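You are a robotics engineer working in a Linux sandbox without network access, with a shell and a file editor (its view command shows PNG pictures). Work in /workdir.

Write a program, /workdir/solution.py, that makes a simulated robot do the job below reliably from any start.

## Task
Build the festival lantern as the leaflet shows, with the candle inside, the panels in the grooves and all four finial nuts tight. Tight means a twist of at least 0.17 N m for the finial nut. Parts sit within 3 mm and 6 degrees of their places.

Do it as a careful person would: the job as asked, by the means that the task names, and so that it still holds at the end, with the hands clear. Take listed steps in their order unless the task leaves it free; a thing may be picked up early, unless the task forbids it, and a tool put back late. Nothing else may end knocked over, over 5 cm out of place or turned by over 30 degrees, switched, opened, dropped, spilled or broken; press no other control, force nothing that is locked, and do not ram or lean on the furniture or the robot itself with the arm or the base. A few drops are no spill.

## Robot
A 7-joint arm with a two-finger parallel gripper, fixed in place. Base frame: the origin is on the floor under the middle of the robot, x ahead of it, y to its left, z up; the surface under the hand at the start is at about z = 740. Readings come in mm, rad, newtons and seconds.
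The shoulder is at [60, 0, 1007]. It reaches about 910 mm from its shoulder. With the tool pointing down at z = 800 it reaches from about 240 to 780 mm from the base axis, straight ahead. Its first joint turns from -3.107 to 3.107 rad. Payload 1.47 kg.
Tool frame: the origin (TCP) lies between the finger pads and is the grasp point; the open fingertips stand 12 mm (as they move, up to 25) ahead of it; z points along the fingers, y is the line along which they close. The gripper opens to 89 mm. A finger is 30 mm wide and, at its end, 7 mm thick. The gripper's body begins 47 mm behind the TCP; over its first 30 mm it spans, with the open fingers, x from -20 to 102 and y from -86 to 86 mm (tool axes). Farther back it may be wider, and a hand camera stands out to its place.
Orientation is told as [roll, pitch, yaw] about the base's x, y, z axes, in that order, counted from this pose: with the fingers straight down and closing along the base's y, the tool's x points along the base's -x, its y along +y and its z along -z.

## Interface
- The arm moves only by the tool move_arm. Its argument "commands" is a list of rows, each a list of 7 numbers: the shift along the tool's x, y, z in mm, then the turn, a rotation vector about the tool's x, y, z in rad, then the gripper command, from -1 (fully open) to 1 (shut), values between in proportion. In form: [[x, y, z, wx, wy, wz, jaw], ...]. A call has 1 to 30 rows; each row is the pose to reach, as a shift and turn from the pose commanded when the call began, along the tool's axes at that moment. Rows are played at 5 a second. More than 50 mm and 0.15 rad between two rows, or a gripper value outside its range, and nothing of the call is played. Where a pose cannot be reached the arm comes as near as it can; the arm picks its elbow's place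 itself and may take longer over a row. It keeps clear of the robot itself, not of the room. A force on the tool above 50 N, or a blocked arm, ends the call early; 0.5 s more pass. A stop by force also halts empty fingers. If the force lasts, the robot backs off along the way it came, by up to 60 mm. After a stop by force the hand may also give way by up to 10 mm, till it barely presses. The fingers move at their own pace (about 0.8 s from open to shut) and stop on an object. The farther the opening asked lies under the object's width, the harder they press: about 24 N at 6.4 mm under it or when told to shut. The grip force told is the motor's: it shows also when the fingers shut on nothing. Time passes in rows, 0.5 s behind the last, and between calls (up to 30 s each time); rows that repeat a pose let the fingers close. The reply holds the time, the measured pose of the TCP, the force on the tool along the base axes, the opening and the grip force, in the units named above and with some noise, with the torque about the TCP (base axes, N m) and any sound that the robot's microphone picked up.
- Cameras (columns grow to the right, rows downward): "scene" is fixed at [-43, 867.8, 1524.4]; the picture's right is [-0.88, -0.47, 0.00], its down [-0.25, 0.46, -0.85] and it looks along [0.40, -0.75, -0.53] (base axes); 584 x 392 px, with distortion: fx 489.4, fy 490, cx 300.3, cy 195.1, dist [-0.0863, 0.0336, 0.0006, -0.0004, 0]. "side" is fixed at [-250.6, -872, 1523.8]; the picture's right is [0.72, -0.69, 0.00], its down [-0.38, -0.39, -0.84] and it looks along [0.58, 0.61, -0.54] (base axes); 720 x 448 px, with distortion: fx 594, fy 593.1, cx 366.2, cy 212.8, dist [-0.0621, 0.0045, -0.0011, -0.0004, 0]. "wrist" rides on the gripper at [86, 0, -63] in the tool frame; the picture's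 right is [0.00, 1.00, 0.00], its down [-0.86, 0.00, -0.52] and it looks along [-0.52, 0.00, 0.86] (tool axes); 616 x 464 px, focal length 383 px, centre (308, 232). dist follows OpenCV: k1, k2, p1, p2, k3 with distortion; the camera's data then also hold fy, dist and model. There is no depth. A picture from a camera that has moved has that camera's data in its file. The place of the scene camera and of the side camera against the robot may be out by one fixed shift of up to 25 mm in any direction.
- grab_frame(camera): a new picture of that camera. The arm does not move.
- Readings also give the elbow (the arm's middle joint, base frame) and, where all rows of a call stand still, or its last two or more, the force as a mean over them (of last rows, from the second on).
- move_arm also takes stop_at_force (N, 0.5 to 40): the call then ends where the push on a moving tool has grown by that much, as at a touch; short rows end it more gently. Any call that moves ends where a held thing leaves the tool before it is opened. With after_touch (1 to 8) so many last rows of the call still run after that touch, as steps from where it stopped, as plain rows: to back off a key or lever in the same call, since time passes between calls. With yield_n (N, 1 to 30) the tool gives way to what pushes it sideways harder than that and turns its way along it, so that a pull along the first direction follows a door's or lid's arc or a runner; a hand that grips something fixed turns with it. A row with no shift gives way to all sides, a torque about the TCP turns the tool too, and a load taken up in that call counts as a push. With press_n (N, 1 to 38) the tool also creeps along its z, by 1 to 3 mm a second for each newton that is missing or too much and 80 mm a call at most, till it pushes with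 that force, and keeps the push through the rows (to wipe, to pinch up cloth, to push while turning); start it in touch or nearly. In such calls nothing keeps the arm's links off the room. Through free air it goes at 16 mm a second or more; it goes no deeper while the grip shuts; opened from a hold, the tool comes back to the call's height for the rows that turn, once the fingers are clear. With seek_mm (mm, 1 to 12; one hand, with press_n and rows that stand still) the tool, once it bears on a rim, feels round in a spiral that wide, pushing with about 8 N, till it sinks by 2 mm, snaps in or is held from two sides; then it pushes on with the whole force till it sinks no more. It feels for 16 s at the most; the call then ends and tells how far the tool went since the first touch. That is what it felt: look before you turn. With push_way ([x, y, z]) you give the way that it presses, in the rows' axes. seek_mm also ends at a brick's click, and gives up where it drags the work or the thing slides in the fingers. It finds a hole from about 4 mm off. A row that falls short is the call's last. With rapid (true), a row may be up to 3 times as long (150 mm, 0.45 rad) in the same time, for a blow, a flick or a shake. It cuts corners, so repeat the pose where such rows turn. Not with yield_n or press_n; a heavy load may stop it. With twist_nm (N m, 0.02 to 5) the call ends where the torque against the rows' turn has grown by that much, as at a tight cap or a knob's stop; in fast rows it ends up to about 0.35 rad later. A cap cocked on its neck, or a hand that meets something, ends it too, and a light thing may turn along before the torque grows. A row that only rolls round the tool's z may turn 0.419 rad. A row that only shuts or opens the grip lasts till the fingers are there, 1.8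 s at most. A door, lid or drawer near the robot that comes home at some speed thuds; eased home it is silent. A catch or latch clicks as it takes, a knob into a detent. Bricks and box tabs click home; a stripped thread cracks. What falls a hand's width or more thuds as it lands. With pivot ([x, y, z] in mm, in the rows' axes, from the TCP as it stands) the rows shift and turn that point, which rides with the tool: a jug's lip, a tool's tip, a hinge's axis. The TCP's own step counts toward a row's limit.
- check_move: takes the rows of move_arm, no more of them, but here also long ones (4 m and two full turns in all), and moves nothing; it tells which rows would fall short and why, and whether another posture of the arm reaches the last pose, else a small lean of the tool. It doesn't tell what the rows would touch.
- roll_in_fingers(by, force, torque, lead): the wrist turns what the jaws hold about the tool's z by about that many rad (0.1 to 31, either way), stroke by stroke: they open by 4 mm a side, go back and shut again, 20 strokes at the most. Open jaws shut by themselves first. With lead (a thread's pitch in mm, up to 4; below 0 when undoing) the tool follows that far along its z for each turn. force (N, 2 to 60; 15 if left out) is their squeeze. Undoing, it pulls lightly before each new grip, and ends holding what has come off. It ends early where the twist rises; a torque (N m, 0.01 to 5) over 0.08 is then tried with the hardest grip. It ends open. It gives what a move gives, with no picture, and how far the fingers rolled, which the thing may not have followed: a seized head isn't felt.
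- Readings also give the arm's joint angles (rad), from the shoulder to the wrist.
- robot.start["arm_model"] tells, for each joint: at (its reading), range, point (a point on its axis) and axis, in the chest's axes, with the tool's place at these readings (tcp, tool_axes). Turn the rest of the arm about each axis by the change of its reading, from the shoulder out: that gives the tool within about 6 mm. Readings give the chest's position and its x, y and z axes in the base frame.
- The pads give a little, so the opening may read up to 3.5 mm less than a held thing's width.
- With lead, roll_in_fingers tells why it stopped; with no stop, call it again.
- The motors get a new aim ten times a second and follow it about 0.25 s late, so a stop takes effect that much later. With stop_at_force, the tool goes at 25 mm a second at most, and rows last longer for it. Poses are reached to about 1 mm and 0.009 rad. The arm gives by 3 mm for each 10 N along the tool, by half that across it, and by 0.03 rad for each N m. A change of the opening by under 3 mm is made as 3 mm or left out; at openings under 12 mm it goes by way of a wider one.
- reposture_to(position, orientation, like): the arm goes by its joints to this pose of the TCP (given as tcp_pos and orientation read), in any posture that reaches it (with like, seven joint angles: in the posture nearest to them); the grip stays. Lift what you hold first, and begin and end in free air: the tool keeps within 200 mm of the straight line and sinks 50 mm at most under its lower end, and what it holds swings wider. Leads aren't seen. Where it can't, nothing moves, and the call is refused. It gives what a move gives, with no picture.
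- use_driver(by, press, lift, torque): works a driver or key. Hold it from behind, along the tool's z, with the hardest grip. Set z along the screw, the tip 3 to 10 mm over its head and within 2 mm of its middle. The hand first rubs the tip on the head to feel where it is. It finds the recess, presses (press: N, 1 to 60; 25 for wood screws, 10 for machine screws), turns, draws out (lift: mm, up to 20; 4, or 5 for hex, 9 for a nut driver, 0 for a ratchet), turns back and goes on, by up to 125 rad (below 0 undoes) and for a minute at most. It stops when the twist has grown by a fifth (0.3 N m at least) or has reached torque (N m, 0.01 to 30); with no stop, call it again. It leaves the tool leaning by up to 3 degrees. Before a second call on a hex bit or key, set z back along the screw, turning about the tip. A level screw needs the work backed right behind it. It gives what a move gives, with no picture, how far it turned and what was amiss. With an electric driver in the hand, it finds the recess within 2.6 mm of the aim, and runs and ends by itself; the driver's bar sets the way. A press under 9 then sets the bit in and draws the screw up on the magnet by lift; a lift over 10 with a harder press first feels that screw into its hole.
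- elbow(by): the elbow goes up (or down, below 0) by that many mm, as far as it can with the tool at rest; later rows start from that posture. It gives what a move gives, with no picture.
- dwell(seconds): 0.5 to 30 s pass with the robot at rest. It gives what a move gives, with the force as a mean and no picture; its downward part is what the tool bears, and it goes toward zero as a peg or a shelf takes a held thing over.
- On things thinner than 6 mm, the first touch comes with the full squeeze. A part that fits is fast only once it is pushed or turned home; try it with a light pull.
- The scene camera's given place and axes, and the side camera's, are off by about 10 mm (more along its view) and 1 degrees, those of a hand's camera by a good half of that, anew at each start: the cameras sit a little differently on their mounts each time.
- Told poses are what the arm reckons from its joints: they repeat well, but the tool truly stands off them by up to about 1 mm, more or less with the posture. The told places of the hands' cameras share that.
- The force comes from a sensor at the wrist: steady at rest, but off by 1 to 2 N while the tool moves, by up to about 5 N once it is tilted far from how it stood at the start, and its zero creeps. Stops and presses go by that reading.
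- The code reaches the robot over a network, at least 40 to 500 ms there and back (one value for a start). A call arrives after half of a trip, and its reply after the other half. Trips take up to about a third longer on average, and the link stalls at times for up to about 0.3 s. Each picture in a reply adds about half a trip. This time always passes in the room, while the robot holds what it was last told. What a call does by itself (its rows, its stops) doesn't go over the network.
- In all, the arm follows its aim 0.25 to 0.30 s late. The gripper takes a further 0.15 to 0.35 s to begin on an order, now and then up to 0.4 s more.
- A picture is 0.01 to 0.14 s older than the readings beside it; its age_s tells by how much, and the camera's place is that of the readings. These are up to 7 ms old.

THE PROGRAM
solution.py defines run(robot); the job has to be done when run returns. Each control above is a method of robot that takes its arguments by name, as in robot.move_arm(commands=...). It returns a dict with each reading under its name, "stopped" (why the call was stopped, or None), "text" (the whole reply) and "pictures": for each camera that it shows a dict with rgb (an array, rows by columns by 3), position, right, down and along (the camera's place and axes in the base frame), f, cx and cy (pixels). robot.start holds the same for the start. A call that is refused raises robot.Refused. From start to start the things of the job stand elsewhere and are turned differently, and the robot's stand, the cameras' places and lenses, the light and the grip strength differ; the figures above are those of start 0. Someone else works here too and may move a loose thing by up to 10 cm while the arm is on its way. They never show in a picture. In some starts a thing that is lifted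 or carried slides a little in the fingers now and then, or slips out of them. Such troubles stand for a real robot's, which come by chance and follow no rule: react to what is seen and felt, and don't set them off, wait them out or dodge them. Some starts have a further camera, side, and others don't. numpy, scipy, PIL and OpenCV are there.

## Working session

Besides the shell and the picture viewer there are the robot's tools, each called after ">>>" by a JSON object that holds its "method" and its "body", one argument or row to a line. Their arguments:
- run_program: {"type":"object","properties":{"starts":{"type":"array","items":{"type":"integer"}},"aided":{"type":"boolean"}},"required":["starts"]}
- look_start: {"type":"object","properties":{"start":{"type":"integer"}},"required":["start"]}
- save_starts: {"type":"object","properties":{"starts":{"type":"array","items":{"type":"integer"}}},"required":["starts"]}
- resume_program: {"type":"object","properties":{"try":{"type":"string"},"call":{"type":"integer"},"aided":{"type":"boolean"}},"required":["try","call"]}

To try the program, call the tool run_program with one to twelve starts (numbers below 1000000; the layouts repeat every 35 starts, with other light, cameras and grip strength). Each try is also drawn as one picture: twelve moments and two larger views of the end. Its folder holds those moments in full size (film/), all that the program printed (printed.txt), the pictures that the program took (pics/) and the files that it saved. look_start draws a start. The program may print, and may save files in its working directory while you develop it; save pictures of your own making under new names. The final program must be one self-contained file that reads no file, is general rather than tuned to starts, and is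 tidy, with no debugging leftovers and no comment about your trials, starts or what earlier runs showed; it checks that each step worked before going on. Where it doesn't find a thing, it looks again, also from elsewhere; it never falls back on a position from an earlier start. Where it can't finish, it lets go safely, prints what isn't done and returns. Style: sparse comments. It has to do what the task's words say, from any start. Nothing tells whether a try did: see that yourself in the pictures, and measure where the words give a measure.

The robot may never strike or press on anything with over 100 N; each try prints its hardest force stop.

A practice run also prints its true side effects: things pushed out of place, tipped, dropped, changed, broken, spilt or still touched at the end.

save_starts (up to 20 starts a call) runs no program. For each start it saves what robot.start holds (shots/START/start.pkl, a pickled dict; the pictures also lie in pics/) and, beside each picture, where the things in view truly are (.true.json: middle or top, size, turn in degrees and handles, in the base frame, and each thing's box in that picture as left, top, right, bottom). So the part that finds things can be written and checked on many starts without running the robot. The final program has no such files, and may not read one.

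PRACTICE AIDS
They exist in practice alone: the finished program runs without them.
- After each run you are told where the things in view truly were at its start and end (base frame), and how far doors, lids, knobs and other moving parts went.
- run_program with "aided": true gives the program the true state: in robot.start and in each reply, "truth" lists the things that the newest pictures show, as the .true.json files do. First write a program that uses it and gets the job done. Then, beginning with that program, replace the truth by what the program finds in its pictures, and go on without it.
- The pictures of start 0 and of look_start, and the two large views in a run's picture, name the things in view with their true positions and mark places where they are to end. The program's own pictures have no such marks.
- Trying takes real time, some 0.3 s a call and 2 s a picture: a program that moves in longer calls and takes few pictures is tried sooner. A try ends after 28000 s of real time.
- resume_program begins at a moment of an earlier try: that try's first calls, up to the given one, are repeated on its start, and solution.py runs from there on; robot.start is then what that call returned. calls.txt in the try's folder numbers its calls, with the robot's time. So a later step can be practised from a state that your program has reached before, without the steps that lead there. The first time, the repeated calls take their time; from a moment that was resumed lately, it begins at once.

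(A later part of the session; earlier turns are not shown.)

```bash
cd /workdir && sed -n 1,520p solution.py
```

```text
"""Builds the festival lantern: candle, four posts, four panels, roof, four finial nuts.

Lengths are in mm, angles in rad, poses are 4 x 4 matrices. Parts are found with the hand's
camera by fitting their outlines; each is seated by feel and then checked.
"""
import itertools
from dataclasses import dataclass

import cv2
import numpy as np
from scipy.spatial import ConvexHull
from scipy.spatial.transform import Rotation

TABLE = 740.0
SHOULDER = np.array([60.0, 0.0, 1007.0])
UP = np.array([0.0, 0.0, 1.0])
QUARTER = np.pi / 2


# ---------------------------------------------------------------- geometry

def pose(p=(0, 0, 0), w=(0, 0, 0)):
    T = np.eye(4)
    T[:3, :3] = cv2.Rodrigues(np.array(w, float))[0]
    T[:3, 3] = p
    return T


def flat(x, y, z, yaw=0.0):
    return pose((x, y, z), (0, 0, yaw))


def inv(T):
    out = np.eye(4)
    out[:3, :3] = T[:3, :3].T
    out[:3, 3] = -T[:3, :3].T @ T[:3, 3]
    return out


def apply(T, X):
    return np.asarray(X, float) @ T[:3, :3].T + T[:3, 3]


def nudged(T, shift=(0, 0, 0), turn=(0, 0, 0)):
    """T shifted, and turned about its own origin, both along the outer frame's axes."""
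    out = pose(T[:3, 3] + shift, turn)
    out[:3, :3] = out[:3, :3] @ T[:3, :3]
    return out


def rotvec(T):
    return Rotation.from_matrix(T[:3, :3]).as_rotvec()


def yaw_of(T):
    return np.arctan2(T[1, 0], T[0, 0])


def tilt_of(T):
    return np.arccos(np.clip(T[2, 2], -1, 1))


def wrap(a, period=2 * np.pi):
    return (a + period / 2) % period - period / 2


def apart(A, B):
    return np.linalg.norm(A[:2, 3] - B[:2, 3])


def azimuth(p):
    return np.arctan2(p[1] - SHOULDER[1], p[0] - SHOULDER[0])


def radius(p):
    return np.hypot(p[0] - SHOULDER[0], p[1] - SHOULDER[1])


def downward(p, heading):
    """Tool pose with the fingers straight down and the camera side toward `heading`."""
    return flat(*p, heading) @ np.diag([1.0, -1, -1, 1])


def lifted(T, height):
    return nudged(T, (0, 0, height))


def backed(T, distance):
    """The tool pose T drawn back upward, square to the line along which the fingers close."""
    way = UP - T[2, 1] * T[:3, 1]
    return nudged(T, distance * way / np.linalg.norm(way))


def leaned(T, angle):
    """T turned so that its fingers point farther away from the robot."""
    az = azimuth(T[:3, 3])
    return nudged(T, turn=angle * np.array([np.sin(az), -np.cos(az), 0]))


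def box(x0, x1, y0, y1, z0, z1):
    return np.array(list(itertools.product((x0, x1), (y0, y1), (z0, z1))), float)


def lathe(*rings, at=(0, 0), n=24):
    """Corners of a round body; each ring is (radius, height)."""
    a = np.arange(n) * 2 * np.pi / n
    return np.vstack([np.c_[at[0] + r * np.cos(a), at[1] + r * np.sin(a), np.full(n, z)] for r, z in rings])


def surface(bodies, step):
    """Points all over the faces of convex bodies."""
    points = []
    for corners in bodies:
        for a, b, c in corners[ConvexHull(corners).simplices]:
            n = int(max(np.linalg.norm(d) for d in (b - a, c - a, c - b)) / step) + 1
            u, v = np.nonzero(np.add.outer(np.arange(n + 1), np.arange(n + 1)) <= n)
            points.append(a + np.outer(u / n, b - a) + np.outer(v / n, c - a))
    points = np.vstack([*bodies, *points])
    return points[np.unique((points / step).round(), axis=0, return_index=True)[1]]


# ---------------------------------------------------------------- pictures

class Eye:
    """The hand's camera: the correction of its told pose, and the table's colour as it shows it."""

    def __init__(self, pictures):
        self.fix = np.eye(4)
        greys = sorted((c for c in map(table_colour, pictures) if c is not None), key=lambda c: c[0] / c[2])
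        self.grey = np.median(greys[:3], 0)


def table_colour(rgb):
    px = rgb[:320:4, ::4].reshape(-1, 3).astype(float)
    top = px.max(1)
    plain = px[(top - px.min(1) < 0.28 * top) & (top > 80)]
    if len(plain) < 200:
        return None
    cool = plain[:, 2] / plain[:, 0]
    return np.median(plain[cool >= np.median(cool)], 0)


class View:
    """A picture, with the bodies of the fingers and of what they hold."""

    def __init__(self, pic, hand, eye):
        self.eye, self.hand = eye, hand
        self.f, self.centre = pic["f"], np.array([pic["cx"], pic["cy"]]) - 0.5
        axes = np.array([pic["right"], pic["down"], pic["along"]]).T
        self.told = pose(pic["position"], Rotation.from_matrix(axes).as_rotvec())
        here = table_colour(pic["rgb"])
        gain = 1.0 if here is None else np.clip(here.mean() / eye.grey.mean(), 0.75, 1.3)
        self.rgb = pic["rgb"]
        self.white = (eye.grey * gain).astype(np.float32)
        self.h, self.w = self.rgb.shape[:2]
        self.maps = {}

    @property
    def pose(self):
        return self.told @ self.eye.fix

    def project(self, X, camera=None):
        Y = apply(inv(self.pose if camera is None else camera), X)
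        return Y[..., :2] / np.maximum(Y[..., 2:], 1.0) * self.f + self.centre

    def rays(self, uv):
        d = (np.asarray(uv, float) - self.centre) / self.f
        return np.concatenate([d, np.ones_like(d[..., :1])], -1) @ self.pose[:3, :3].T

    def on_level(self, uv, z):
        d, o = self.rays(uv), self.pose[:3, 3]
        return o + d * (z - o[2]) / np.minimum(d[..., 2:], -1e-3)

    def map(self, name):
        """How much each pixel looks like a material: about 1 on it, 0 on the table."""
        if name not in self.maps:
            r, g, b = cv2.split(cv2.GaussianBlur(self.rgb.astype(np.float32), (0, 0), 0.6) / self.white)
            light = (r + g + b) / 3
            if name == "brass":
                m = 1.6 * (g - b) / (g + b + 0.2)
            elif name == "trim":
                m = 1.3 * (g - b)
            elif name == "red":
                m = 2.2 * (r - g) / (r + g + 0.2)
            elif name == "scarlet":
                m = np.clip((r - g - 0.3) / 0.2, 0, 1)
            elif name == "brown":
                m = np.clip((0.8 - g) / 0.3, 0, 1) * np.clip(12 * (r - b) / (r + b + 0.1), 0, 1)
                m *= 1 - self.map("scarlet")
            elif name == "lantern":
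                m = self.map("brown") + self.map("scarlet")
            elif name == "ivory":
                m = np.minimum(self.map("brass") / 0.05, (0.32 - self.map("brass")) / 0.08)
                m = np.clip(np.minimum(m, (g - 0.5) / 0.2), 0, 1)
            elif name == "cream":
                m = np.minimum(10 * (g - b) / (g + b + 0.2), 1) + np.clip(light - 1.1, 0, 0.5)
            elif name == "wood":
                m = np.clip(np.minimum(self.map("brass") / 0.25, (0.7 - self.map("brass")) / 0.2), 0, 1)
                m *= np.clip((0.7 - self.map("red")) / 0.25, 0, 1)
            elif name == "board":
                m = np.where((g < 0.6) & (self.map("red") > 0.3), np.float32(np.nan), self.map("wood"))
            elif name == "nut":
                m = np.clip((self.map("brass") - 0.45) / 0.3, 0, 1) * np.clip((g - 0.2) / 0.2, 0, 1)
            elif name == "wax":
                blown_out = np.clip((np.minimum(r * self.white[0], g * self.white[1]) - 242) / 8, 0, 1) * (b > 1)
                m = np.maximum(np.clip((light - 1.05) / 0.2, 0, 1) * np.clip(self.map("brass") / 0.08, 0, 1), blown_out)
            elif name == "paper":
                m = np.clip((light - 1.02) / 0.12, 0, 1) * np.clip((0.3 - self.map("brass")) / 0.1, 0, 1)
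            elif name == "print":
                m = np.maximum(self.map("paper"), 2 * self.map("red"))
            elif name == "table":
                m = np.clip((0.055 - np.abs(r - b) / (r + b + 0.1)) / 0.02, 0, 1) * (np.abs(light - 1) < 0.3)
            elif name == "gold":
                m = (r + g) / 2
            elif name == "shade":
                m = np.log(self.map("gold") + 0.15)
            elif name == "dark":
                m = 1.4 * (1 - g)
            elif name == "hole":
                m = 2 * (1 - r)
            self.maps[name] = m
        return self.maps[name]

    def sample(self, image, uv, border=np.nan):
        uv = uv.astype(np.float32)
        return cv2.remap(image, uv[..., 0], uv[..., 1], cv2.INTER_LINEAR,
                         borderMode=cv2.BORDER_CONSTANT, borderValue=(border,) * 3)

    def levels(self, material, X, hidden=()):
        """A material's level, from 0 to 1, at rows of points; nan where they are out of sight."""
        image = np.where(self.covered(hidden) > 0, np.float32(np.nan), np.clip(self.map(material), 0, 1))
        return self.sample(image, self.project(X))

    def paint(self, polygons, grow=0):
        mask = np.zeros((self.h, self.w), np.uint8)
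        for uv in polygons:
            hull = cv2.convexHull(np.clip(uv * 16, -2e5, 2e5).round().astype(np.int32))
            cv2.fillConvexPoly(mask, hull, 1, shift=4)
        return cv2.dilate(mask, np.ones((2 * grow + 1,) * 2, np.uint8)) if grow else mask

    def covered(self, bodies):
        """Pixels that the hand or the given bodies cover."""
        eye = self.pose
        ahead = [X for X in bodies if ((X - eye[:3, 3]) @ eye[:3, 2]).min() > 10]
        return self.paint(map(self.project, self.hand), 4) | self.paint(map(self.project, ahead), 2)


def fingertip(gap):
    return np.interp(gap, [0, 4, 13, 24, 36, 44, 55, 66.7, 78, 88.8],
                     [24.2, 24.6, 24.9, 25.0, 24.3, 23.5, 21.7, 19.2, 16.0, 12.0])


def fingers(gap):
    y, z = gap / 2, fingertip(gap)
    one = np.vstack([box(-15, 15, y, y + 7, z, z), box(-17, 17, y, y + 24, z - 60, z - 60)])
    return [one, one * [1, -1, 1]]


def edge_points(view, shape, T, hidden, reach, spacing=3.0):
    """Outline points of a shape (own frame), their normals, and where the picture has that edge."""
    uvs = [view.project(apply(T, corners)) for corners, _ in shape]
    covered = view.covered(hidden)
    steps = np.arange(-reach - 1.5, reach + 1.51, 0.5)
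    out = []
    for material in sorted({m for _, m in shape if m}):
        X, N = [], []
        for (corners, m), uv in zip(shape, uvs):
            if m != material or np.abs(uv).max() > 5000:
                continue
            ring = cv2.convexHull(uv.astype(np.float32), returnPoints=False)[:, 0]
            ring = np.r_[ring, ring[0]]
            d = np.diff(uv[ring], axis=0)
            along = np.r_[0, np.cumsum(np.linalg.norm(d, axis=1) + 1e-9)]
            n = max(3, int(along[-1] / spacing))
            s = (np.arange(n) + 0.5) * along[-1] / n
            k = np.searchsorted(along, s) - 1
            length = (along[k + 1] - along[k])[:, None]
            t = (s - along[k])[:, None] / length
            X.append(corners[ring[k]] * (1 - t) + corners[ring[k + 1]] * t)
            N.append(d[k, ::-1] * [1, -1] / length)
        if not X:
            continue
        X, N = np.vstack(X), np.vstack(N)
        uv = view.project(apply(T, X))
        solid = view.paint([u for (_, m), u in zip(shape, uvs) if m == material])
        other = view.paint([u for (_, m), u in zip(shape, uvs) if not m], 1)
        free = view.sample(solid, (uv + 2 * N)[None], 1)[0] == 0
        free &= view.sample(covered | other, uv[None], 1)[0] == 0
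        if not free.any():
            continue
        X, N, uv = X[free], N[free], uv[free]
        line = uv[:, None] + steps[:, None] * N[:, None]
        side = N[:, None, ::-1] * [1, -1]
        profile = sum(view.sample(view.map(material), line + k * side) for k in (-1, 0, 1)) / 3
        seen = np.isfinite(profile).all(1)
        X, N, uv, profile = X[seen], N[seen], uv[seen], profile[seen]
        drop, at = profile[:, :-4] - profile[:, 4:], steps[2:-2]
        k = 1 + np.argmax((drop * (1 - 0.4 * (at / reach) ** 2))[:, 1:-1], 1)
        a, b, c = (drop[np.arange(len(k)), k + j] for j in (-1, 0, 1))
        offset = at[k] + 0.25 * np.clip((c - a) / np.maximum(2 * b - a - c, 1e-6), -2, 2)
        weight = np.clip((b - 0.06) / 0.14, 0, 1) * (b >= np.maximum(a, c) - 0.01)
        out.append((X, N, uv + offset[:, None] * N, weight))
    if not out:
        return np.zeros((0, 3)), np.zeros((0, 2)), np.zeros((0, 2)), np.zeros(0)
    return tuple(np.concatenate(part) for part in zip(*out))


def misfit(view, T, edges, camera=None):
    X, N, found, _ = edges
    return ((found - view.project(apply(T, X), camera)) * N).sum(1)


ON_TABLE = (30, 30, 0, 0, 0, 0.3)
ROUND = (30, 30, 0, 0, 0, 0)
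ANYHOW = (3, 3, 3, 0.05, 0.05, 0.05)


def fit(views, shape, T, leeway=ON_TABLE, hidden=(), reaches=(8, 4, 2.5)):
    """Moves a shape onto the pictures' edges. Gives its pose, the share of outline that fits, and its count."""
    leeway = np.array(leeway, float)
    free = leeway > 0
    x = np.zeros(free.sum() + 1)

    def placed(x):
        d = np.zeros(6)
        d[free] = x[:-1] * leeway[free]
        return nudged(T, d[:3], d[3:])

    for reach in reaches:
        edges = [edge_points(v, shape, placed(x), hidden, reach) for v in views]
        weight = np.concatenate([e[3] for e in edges])
        if weight.sum() < 8:
            return T, 0.0, 0

        def errors(x):
            P = placed(x)
            return np.concatenate([misfit(v, P, e) for v, e in zip(views, edges)]) - x[-1]

        x = robust_solve(errors, x, weight, np.r_[np.ones(len(x) - 1), 4.0], reach / 4)
    good = (np.abs(errors(x)) < 1.2) & (weight > 0.3)
    return placed(x), good.mean(), int(good.sum())


def best_fit(views, shape, T, leeway, hidden):
    """The fit with the most outline behind it, from T and from places a little round it."""
    starts = [T] + [nudged(T, d) for d in lathe((4.5, 0), n=6)]
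    return max((fit(views, shape, S, leeway, hidden) for S in starts), key=lambda f: f[2])


def robust_solve(errors, x, weight, prior, scale):
    """Least squares that discounts errors beyond `scale`, with a pull of each unknown toward zero."""
    for _ in range(2):
        e = errors(x)
        J = np.stack([(errors(x + step) - e) / 1e-4 for step in np.eye(len(x)) * 1e-4], 1)
        dx = np.zeros(len(x))
        for widen in (4, 2, 1, 1, 1, 1):
            w = weight / (1 + ((e + J @ dx) / (scale * widen)) ** 2)
            dx = -np.linalg.solve(J.T @ (J * w[:, None]) + np.diag(prior ** 2), J.T @ (w * e) + prior ** 2 * x)
        x = x + dx
    return x


# ---------------------------------------------------------------- the parts
# A shape is a list of convex bodies with their material; a body without one only hides others.
# Each part's origin is the middle of its underside.

ROD_AT, ROD_TOP = 48.0, 141.0
POST_HALF, POST_HEIGHT = 9.75, 100.0
PANEL_HALF, PANEL_HEIGHT = 41.5, 94.0
BOARD = 12.0
LEAFLET_SLOPE = 0.577
CORNERS = [flat(0, 0, 0, k * QUARTER) @ flat(ROD_AT, ROD_AT, 0) for k in range(4)]


def ring_piece(k):
    a = (k + np.array([0, 0.5, 1])) * np.pi / 8
    return np.array([[r * np.cos(b), r * np.sin(b), z] for b in a for r, z in ((20.1, 26), (20.1, 28.8), (23.9, 28.5))])


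RODS = [(apply(C, lathe((2.7, 20), (2.9, ROD_TOP), n=8)), None) for C in CORNERS]
SOCKETS = [(apply(C @ flat(0, 0, 0, k * QUARTER), box(-13.7, 13.7, 10.65, 13.7, 25.8, 26.2)), "trim")
           for C in CORNERS for k in range(4)]
BASE = SOCKETS + [(ring_piece(k), "trim") for k in range(16)] + RODS
PLINTH = np.vstack([box(-w, w, -w, w, z, z) for w, z in ((66.7, 0), (68.7, 7.8), (64.4, 22))])[::2]
CANDLE = [(lathe((19, 0), (19, 46), (17.5, 48)), "cream"), (lathe((4, 48), (4, 68), n=8), None)]
ROOF_PLATE = [(box(-69, 69, -69, 69, 0, 5.5), "red"), (lathe((12, 20), (12, 55), n=12), None)]
ROOF = ROOF_PLATE + [(apply(C, lathe((3.2, 5.5))), "hole") for C in CORNERS]
POST_TOP = [(lathe((3, POST_HEIGHT)), "hole")]
POST = [(box(-POST_HALF, POST_HALF, -POST_HALF, POST_HALF, 0, POST_HEIGHT), "dark")]
PANEL = [(box(0.5 - PANEL_HALF, PANEL_HALF - 0.5, -1.5, 1.5, 0, PANEL_HEIGHT - 1.5), "scarlet")]
POST_SEATS = [flat(x, y, BOARD) for x in (-35, 35) for y in (-35, 35)]
PANEL_SEATS = [flat(0, y, BOARD) for y in (-75, -25, 25, 75)]


def slab(hx, hy, T=np.eye(4)):
    return apply(T, box(-hx, hx, -hy, hy, 0, 0))


def leaflet_level(z):
    """The leaflet's white side margins at a height, and the strips beyond them."""
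    y = z * LEAFLET_SLOPE
    return ("paper", z, [slab(5, 12, flat(x, y, 0)) for x in (-204, 204)],
            [slab(8, 12, flat(x, y, 0)) for x in (-222, 222)])


# What each thing looks like from above, and the turn after which it repeats. A layer is a material,
# its height, its outlines and, unless that is all around them, the outlines that are free of it.
PLANS = {
    "base": ([("trim", 27, [c for c, m in BASE if m])], QUARTER),
    "roof": ([("red", 6, [slab(69, 69)])], QUARTER),
    "candle": ([("wax", 48, [lathe((19, 0))])], None),
    "nut": ([("nut", 14, [lathe((12, 0))])], None),
    "post rack": ([("board", BOARD, [slab(60, 60)])], QUARTER),
    "panel rack": ([("board", BOARD, [slab(50, 95)])], np.pi),
    "nut board": ([("board", BOARD, [slab(25, 100)])], np.pi),
    "leaflet": ([("paper", 8, [slab(210, 5, flat(0, 9, 0))], [slab(210, 8, flat(0, -10, 0))]),
                 ("print", 50, [slab(205, 18, flat(0, 50 * LEAFLET_SLOPE, 0))],
                  [slab(20, 25, flat(x, 30, 0)) for x in (-235, 235)]),
                 leaflet_level(25)], 2 * np.pi),
}


def plan_view(views, material, z, xs, ys, hidden=()):
    """The views' mean of a material on the level z; nan where none of them sees."""
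    grid = np.stack([*np.meshgrid(xs, ys), np.full((len(ys), len(xs)), z)], -1)
    total, count = np.zeros(grid.shape[:2], np.float32), np.zeros(grid.shape[:2], np.float32)
    for v in views:
        level = v.levels(material, grid, hidden)
        total += np.nan_to_num(level)
        count += np.isfinite(level)
    return np.where(count > 0, total / np.maximum(count, 1), np.float32(np.nan))


def stencil(layer, yaw, n, res, margin):
    def draw(outlines):
        mask = np.zeros((2 * n + 1, 2 * n + 1), np.uint8)
        for corners in outlines:
            uv = (apply(flat(0, 0, 0, yaw), corners)[:, :2] / res + n) * 16
            cv2.fillConvexPoly(mask, cv2.convexHull(uv.round().astype(np.int32)), 1, shift=4)
        return mask

    inside = draw(layer[2])
    disc = cv2.getStructuringElement(cv2.MORPH_ELLIPSE, (2 * margin + 1,) * 2)
    around = draw(layer[3]) if len(layer) > 3 else cv2.dilate(inside, disc) - inside
    return (inside / inside.sum() - around / around.sum()).astype(np.float32)


def spot(views, plan, count=1, near=None, within=150, res=3.0, hidden=(), floor=TABLE):
    """The likeliest places of a thing that stands on a level floor, best first, as (score, pose)."""
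    layers, period = plan
    if near is None:
        xs, ys = np.arange(-250, 1050, res), np.arange(-900, 1000, res)
    else:
        xs, ys = (np.arange(c - within, c + within, res) for c in near[:2, 3])
    size = max(np.linalg.norm(c[:, :2], axis=1).max() for layer in layers for outlines in layer[2:] for c in outlines)
    margin = max(2, round(8 / res))
    n = int(size / res) + margin + 2
    maps = [np.nan_to_num(plan_view(views, m, floor + z, xs, ys, hidden), nan=0.2) for m, z, *_ in layers]
    yaws = [0.0] if period is None else np.arange(0, period, np.clip(2 * res / size, 0.04, 0.15))
    best, turn = np.full(maps[0].shape, -1.0), np.zeros(maps[0].shape)
    for yaw in yaws:
        score = sum(cv2.filter2D(m, -1, stencil(layer, yaw, n, res, margin), borderType=cv2.BORDER_REPLICATE)
                    for m, layer in zip(maps, layers)) / len(layers)
        turn[score > best] = yaw
        best = np.maximum(best, score)
    X, Y = np.meshgrid(xs, ys)
    found = []
    for _ in range(count):
        k = np.unravel_index(np.argmax(best), best.shape)
        found.append((best[k], flat(X[k], Y[k], floor, turn[k])))
        best[np.hypot(X - X[k], Y - Y[k]) < min(1.5 * size, 60)] = -1
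    return found


def calibrate(eye, views, base):
    """Corrects the camera's place on the hand so that all views agree on the lantern's base."""
    scale = np.array([6, 6, 6, 0.012, 0.012, 0.012, 30, 30, 0.3])
    x = np.r_[eye.fix[:3, 3] / 6, rotvec(eye.fix) / 0.012, np.zeros(4)]

    def unpack(x):
        d = x[:9] * scale
        return pose(d[:3], d[3:6]), nudged(base, (d[6], d[7], 0), (0, 0, d[8]))

    def solve(x, edges, scale):
        def errors(x):
            fix, T = unpack(x)
            return np.concatenate([misfit(v, T, e, v.told @ fix) for v, e in zip(views, edges)]) - x[-1]
        weight = np.concatenate([e[3] for e in edges])
        x = robust_solve(errors, x, weight, np.ones(10), scale)
        return x, np.mean((np.abs(errors(x)) < 1.2) & (weight > 0.3))

    own = []
    for v in views:
        guess = spot([v], PLANS["base"], near=base, within=110, res=2.0)[0][1]
        T, share, _ = fit([v], BASE, guess, (10, 10, 10, 0.015, 0.015, 0.1), reaches=(5, 4, 2.5))
        own.append(T @ flat(0, 0, 0, -round((yaw_of(T) - yaw_of(base)) / QUARTER) * QUARTER)
                   if share > 0.6 and apart(T, base) < 35 else None)
    views, own = [v for v, T in zip(views, own) if T is not None], [T for T in own if T is not None]
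    if len(views) < 3:
        return base, 0.0
    edges = [edge_points(v, BASE, T, (), 2.5) for v, T in zip(views, own)]
    for spread in (30, 5, 1.5):
        x, share = solve(x, edges, spread)
    for _ in range(2):
        eye.fix, T = unpack(x)
        x, share = solve(x, [edge_points(v, BASE, T, (), 2.5) for v in views], 0.6)
    eye.fix, T = unpack(x)
    return T, share


def groove_side(views, post, turns):
    """The post turned so that its grooves lie on its x and y sides, and how clearly they show."""
    def colour(v, T, x, y):
        X = np.stack(np.meshgrid(x, y, [POST_HEIGHT]), -1).reshape(len(y), -1, 3)
        return v.sample(v.rgb, v.project(apply(T, X)), 0).mean((0, 1)) / v.white

    def notch(v, T):
        inside, *flanks = (colour(v, T, np.linspace(6.9, 8.9, 4), y + np.linspace(-1, 1, 4)) for y in (0, -4, 4))
        return np.sqrt(min(np.linalg.norm(inside - flank) for flank in flanks))
```

```bash
cd /workdir && cat dev/p4.py dev/c1.py
```

```text
# ---------------------------------------------------------------- the arm

HOME_AXES = np.diag([-1.0, 1.0, -1.0])
CAMERA_AT = np.array([87.0, 0, -63.5])
WIDEST = 88.8
EASY_REACH = 680.0


class Setback(Exception):
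    """A step did not work out; the message says how."""


class Lost(Setback):
    """The held part has left the fingers."""


class Chain:
    """The arm's kinematics, with the elbow kept up."""

    def __init__(self, start):
        model, chest = start["arm_model"], np.array(start["chest position"])
        self.at, self.range = np.array(model["at"]), np.array(model["range"])
        self.points = np.array(model["point"]) + chest
        self.axes = np.array(model["axis"]) / np.linalg.norm(model["axis"], axis=1)[:, None]
        self.tool = pose(model["tcp"] + chest, Rotation.from_matrix(np.array(model["tool_axes"]).T).as_rotvec())

    def forward(self, q):
        T, points, axes = np.eye(4), np.zeros((7, 3)), np.zeros((7, 3))
        for i, R in enumerate(Rotation.from_rotvec(self.axes * (q - self.at)[:, None]).as_matrix()):
            points[i], axes[i] = apply(T, self.points[i]), T[:3, :3] @ self.axes[i]
            T[:3, 3] += T[:3, :3] @ (self.points[i] - R @ self.points[i])
            T[:3, :3] = T[:3, :3] @ R
        return T @ self.tool, points, axes

    def joints(self, T):
        """Joint angles for a tool pose, well inside their ranges, or None."""
        flange = T[:3, 3] - 247 * T[:3, 2]
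        if np.linalg.norm(flange - SHOULDER) > 722:
            return None
        az = azimuth(flange)
        q, free = np.array([az, 0, 0, 1.8, 0, 1.3, wrap(az - yaw_of(T))]), [0, 1, 3, 4, 5, 6]
        for _ in range(25):
            now, points, axes = self.forward(q)
            e = np.r_[T[:3, 3] - now[:3, 3], 300 * cv2.Rodrigues(T[:3, :3] @ now[:3, :3].T)[0][:, 0]]
            if np.abs(e).max() < 0.2:
                q[6] = wrap(q[6])
                inside = np.all(q > self.range[:, 0] + 0.12) and np.all(q < self.range[:, 1] - 0.12)
                return q if inside and q[3] > 0.68 and abs(q[4]) < 1.6 and q[5] > 0.12 else None
            J = np.vstack([np.cross(axes, now[:3, 3] - points).T, 300 * axes.T])[:, free]
            step = np.linalg.solve(J.T @ J + 25 * np.eye(6), J.T @ e)
            q[free] += step * min(1, 0.5 / np.abs(step).max())
        return None


def hand_boxes(gap):
    """The hand as boxes in the tool frame, mirrored in y: rows of x0, x1, y0, y1, z0, z1."""
    y, tip = gap / 2, fingertip(gap)
    return np.array([[-15, 15, y, y + 7, tip - 16, tip], [-15, 15, y, y + 13, tip - 45, tip - 16],
                     [-17, 17, y, y + 24, -60, tip - 42], [-12, 12, 0, 60 + 0.3 * gap, -105, -47],
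                     [-28, 28, 0, 54, -110, -47], [-40, 40, 0, 54, -300, -110], [-60, -35, 0, 22, -155, -98],
                     [68, 106, 0, 18, -85, -46], [35, 80, 0, 8, -125, -70]], float)


def between(A, B, t):
    return A @ pose(t * (inv(A) @ B)[:3, 3], t * rotvec(inv(A) @ B))


def stepped(A, B, step):
    D = inv(A) @ B
    n = int(max(np.linalg.norm(D[:3, 3]) / step, np.linalg.norm(rotvec(D)) / 0.12) - 1e-6) + 1
    return [between(A, B, k / n) for k in range(1, n + 1)]


def mismatch(A, B):
    D = inv(A) @ B
    return np.linalg.norm(np.r_[D[:3, 3], 100 * rotvec(D)])


class Arm:
    """The robot's controls. T is the measured tool pose, aim the commanded one."""

    def __init__(self, robot):
        self.robot, self.chain, self.jaw = robot, Chain(robot.start), -1.0
        self.read(robot.start)
        self.aim = self.T

    def read(self, reply):
        self.T = np.eye(4)
        self.T[:3, :3] = Rotation.from_euler("xyz", reply["orientation"]).as_matrix() @ HOME_AXES
        self.T[:3, 3] = reply["tcp_pos"]
        self.q, self.gap = np.array(reply["joint angles"]), reply["finger_gap"]
        self.squeeze = reply["finger_force"]
        return reply["stopped"]

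    @property
    def p(self):
        return self.T[:3, 3]

    def play(self, path, **options):
        """Moves through a list of poses. Gives the reason if it didn't get to the end."""
        steps = [inv(self.aim) @ T for T in path]
        rows = [[*map(float, D[:3, 3]), *map(float, rotvec(D)), self.jaw] for D in steps]
        reply = self.robot.move_arm(commands=rows, **options)
        stopped, off = self.read(reply), mismatch(self.T, path[-1])
        if stopped:
            way = [between(A, B, t) for A, B in zip([self.aim] + path, path) for t in np.linspace(0, 1, 9)]
            near = min(way, key=lambda T: mismatch(T, self.T))
            self.aim = near if mismatch(near, self.T) < 1.5 else self.T
        elif off > 15 or "out of reach" in reply["text"]:
            self.aim, stopped = self.T, "out of reach" if off > 3 else None
        else:
            self.aim = path[-1]
        return stopped

    def follow(self, path, step=45.0, rest=0, **options):
        """Straight from pose to pose, at most `step` mm a row, then `rest` still rows."""
        rows = [T for A, B in zip([self.aim] + path, path) for T in stepped(A, B, step)] + path[-1:] * rest
        for k in range(0, len(rows), 30):
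            stopped = self.play(rows[k:k + 30], **options)
            if stopped:
                return stopped

    def swing(self, path):
        """To the end of a path by the joints, which keeps the posture; along it by rows if that is refused."""
        T = path[-1]
        angles = Rotation.from_matrix(T[:3, :3] @ HOME_AXES).as_euler("xyz")
        try:
            stopped = self.read(self.robot.reposture_to(position=T[:3, 3].tolist(), orientation=angles.tolist(),
                                                        like=self.chain.joints(T).tolist()))
        except self.robot.Refused:
            return self.follow(path)
        self.aim = self.T if stopped else T
        return stopped

    def open(self, gap):
        jaw = float(np.clip(1 - 2 * gap / WIDEST, -1, 1))
        if jaw != self.jaw:
            self.jaw = jaw
            self.play([self.aim] * 2)

    def roll(self, angle, **options):
        """Turns what is between the fingers, then unwinds the wrist. Gives the reason if it ended early."""
        wrist = self.q[6]
        stopped = self.read(self.robot.roll_in_fingers(by=angle, **options))
        self.aim, self.jaw = self.T, 1 - 2 * self.gap / WIDEST
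        self.follow([self.aim @ flat(0, 0, 0, t * (wrist - self.q[6])) for t in (1 / 3, 2 / 3, 1)])
        return stopped
CAP=2400; MISS=4; NOSCREW=True
```

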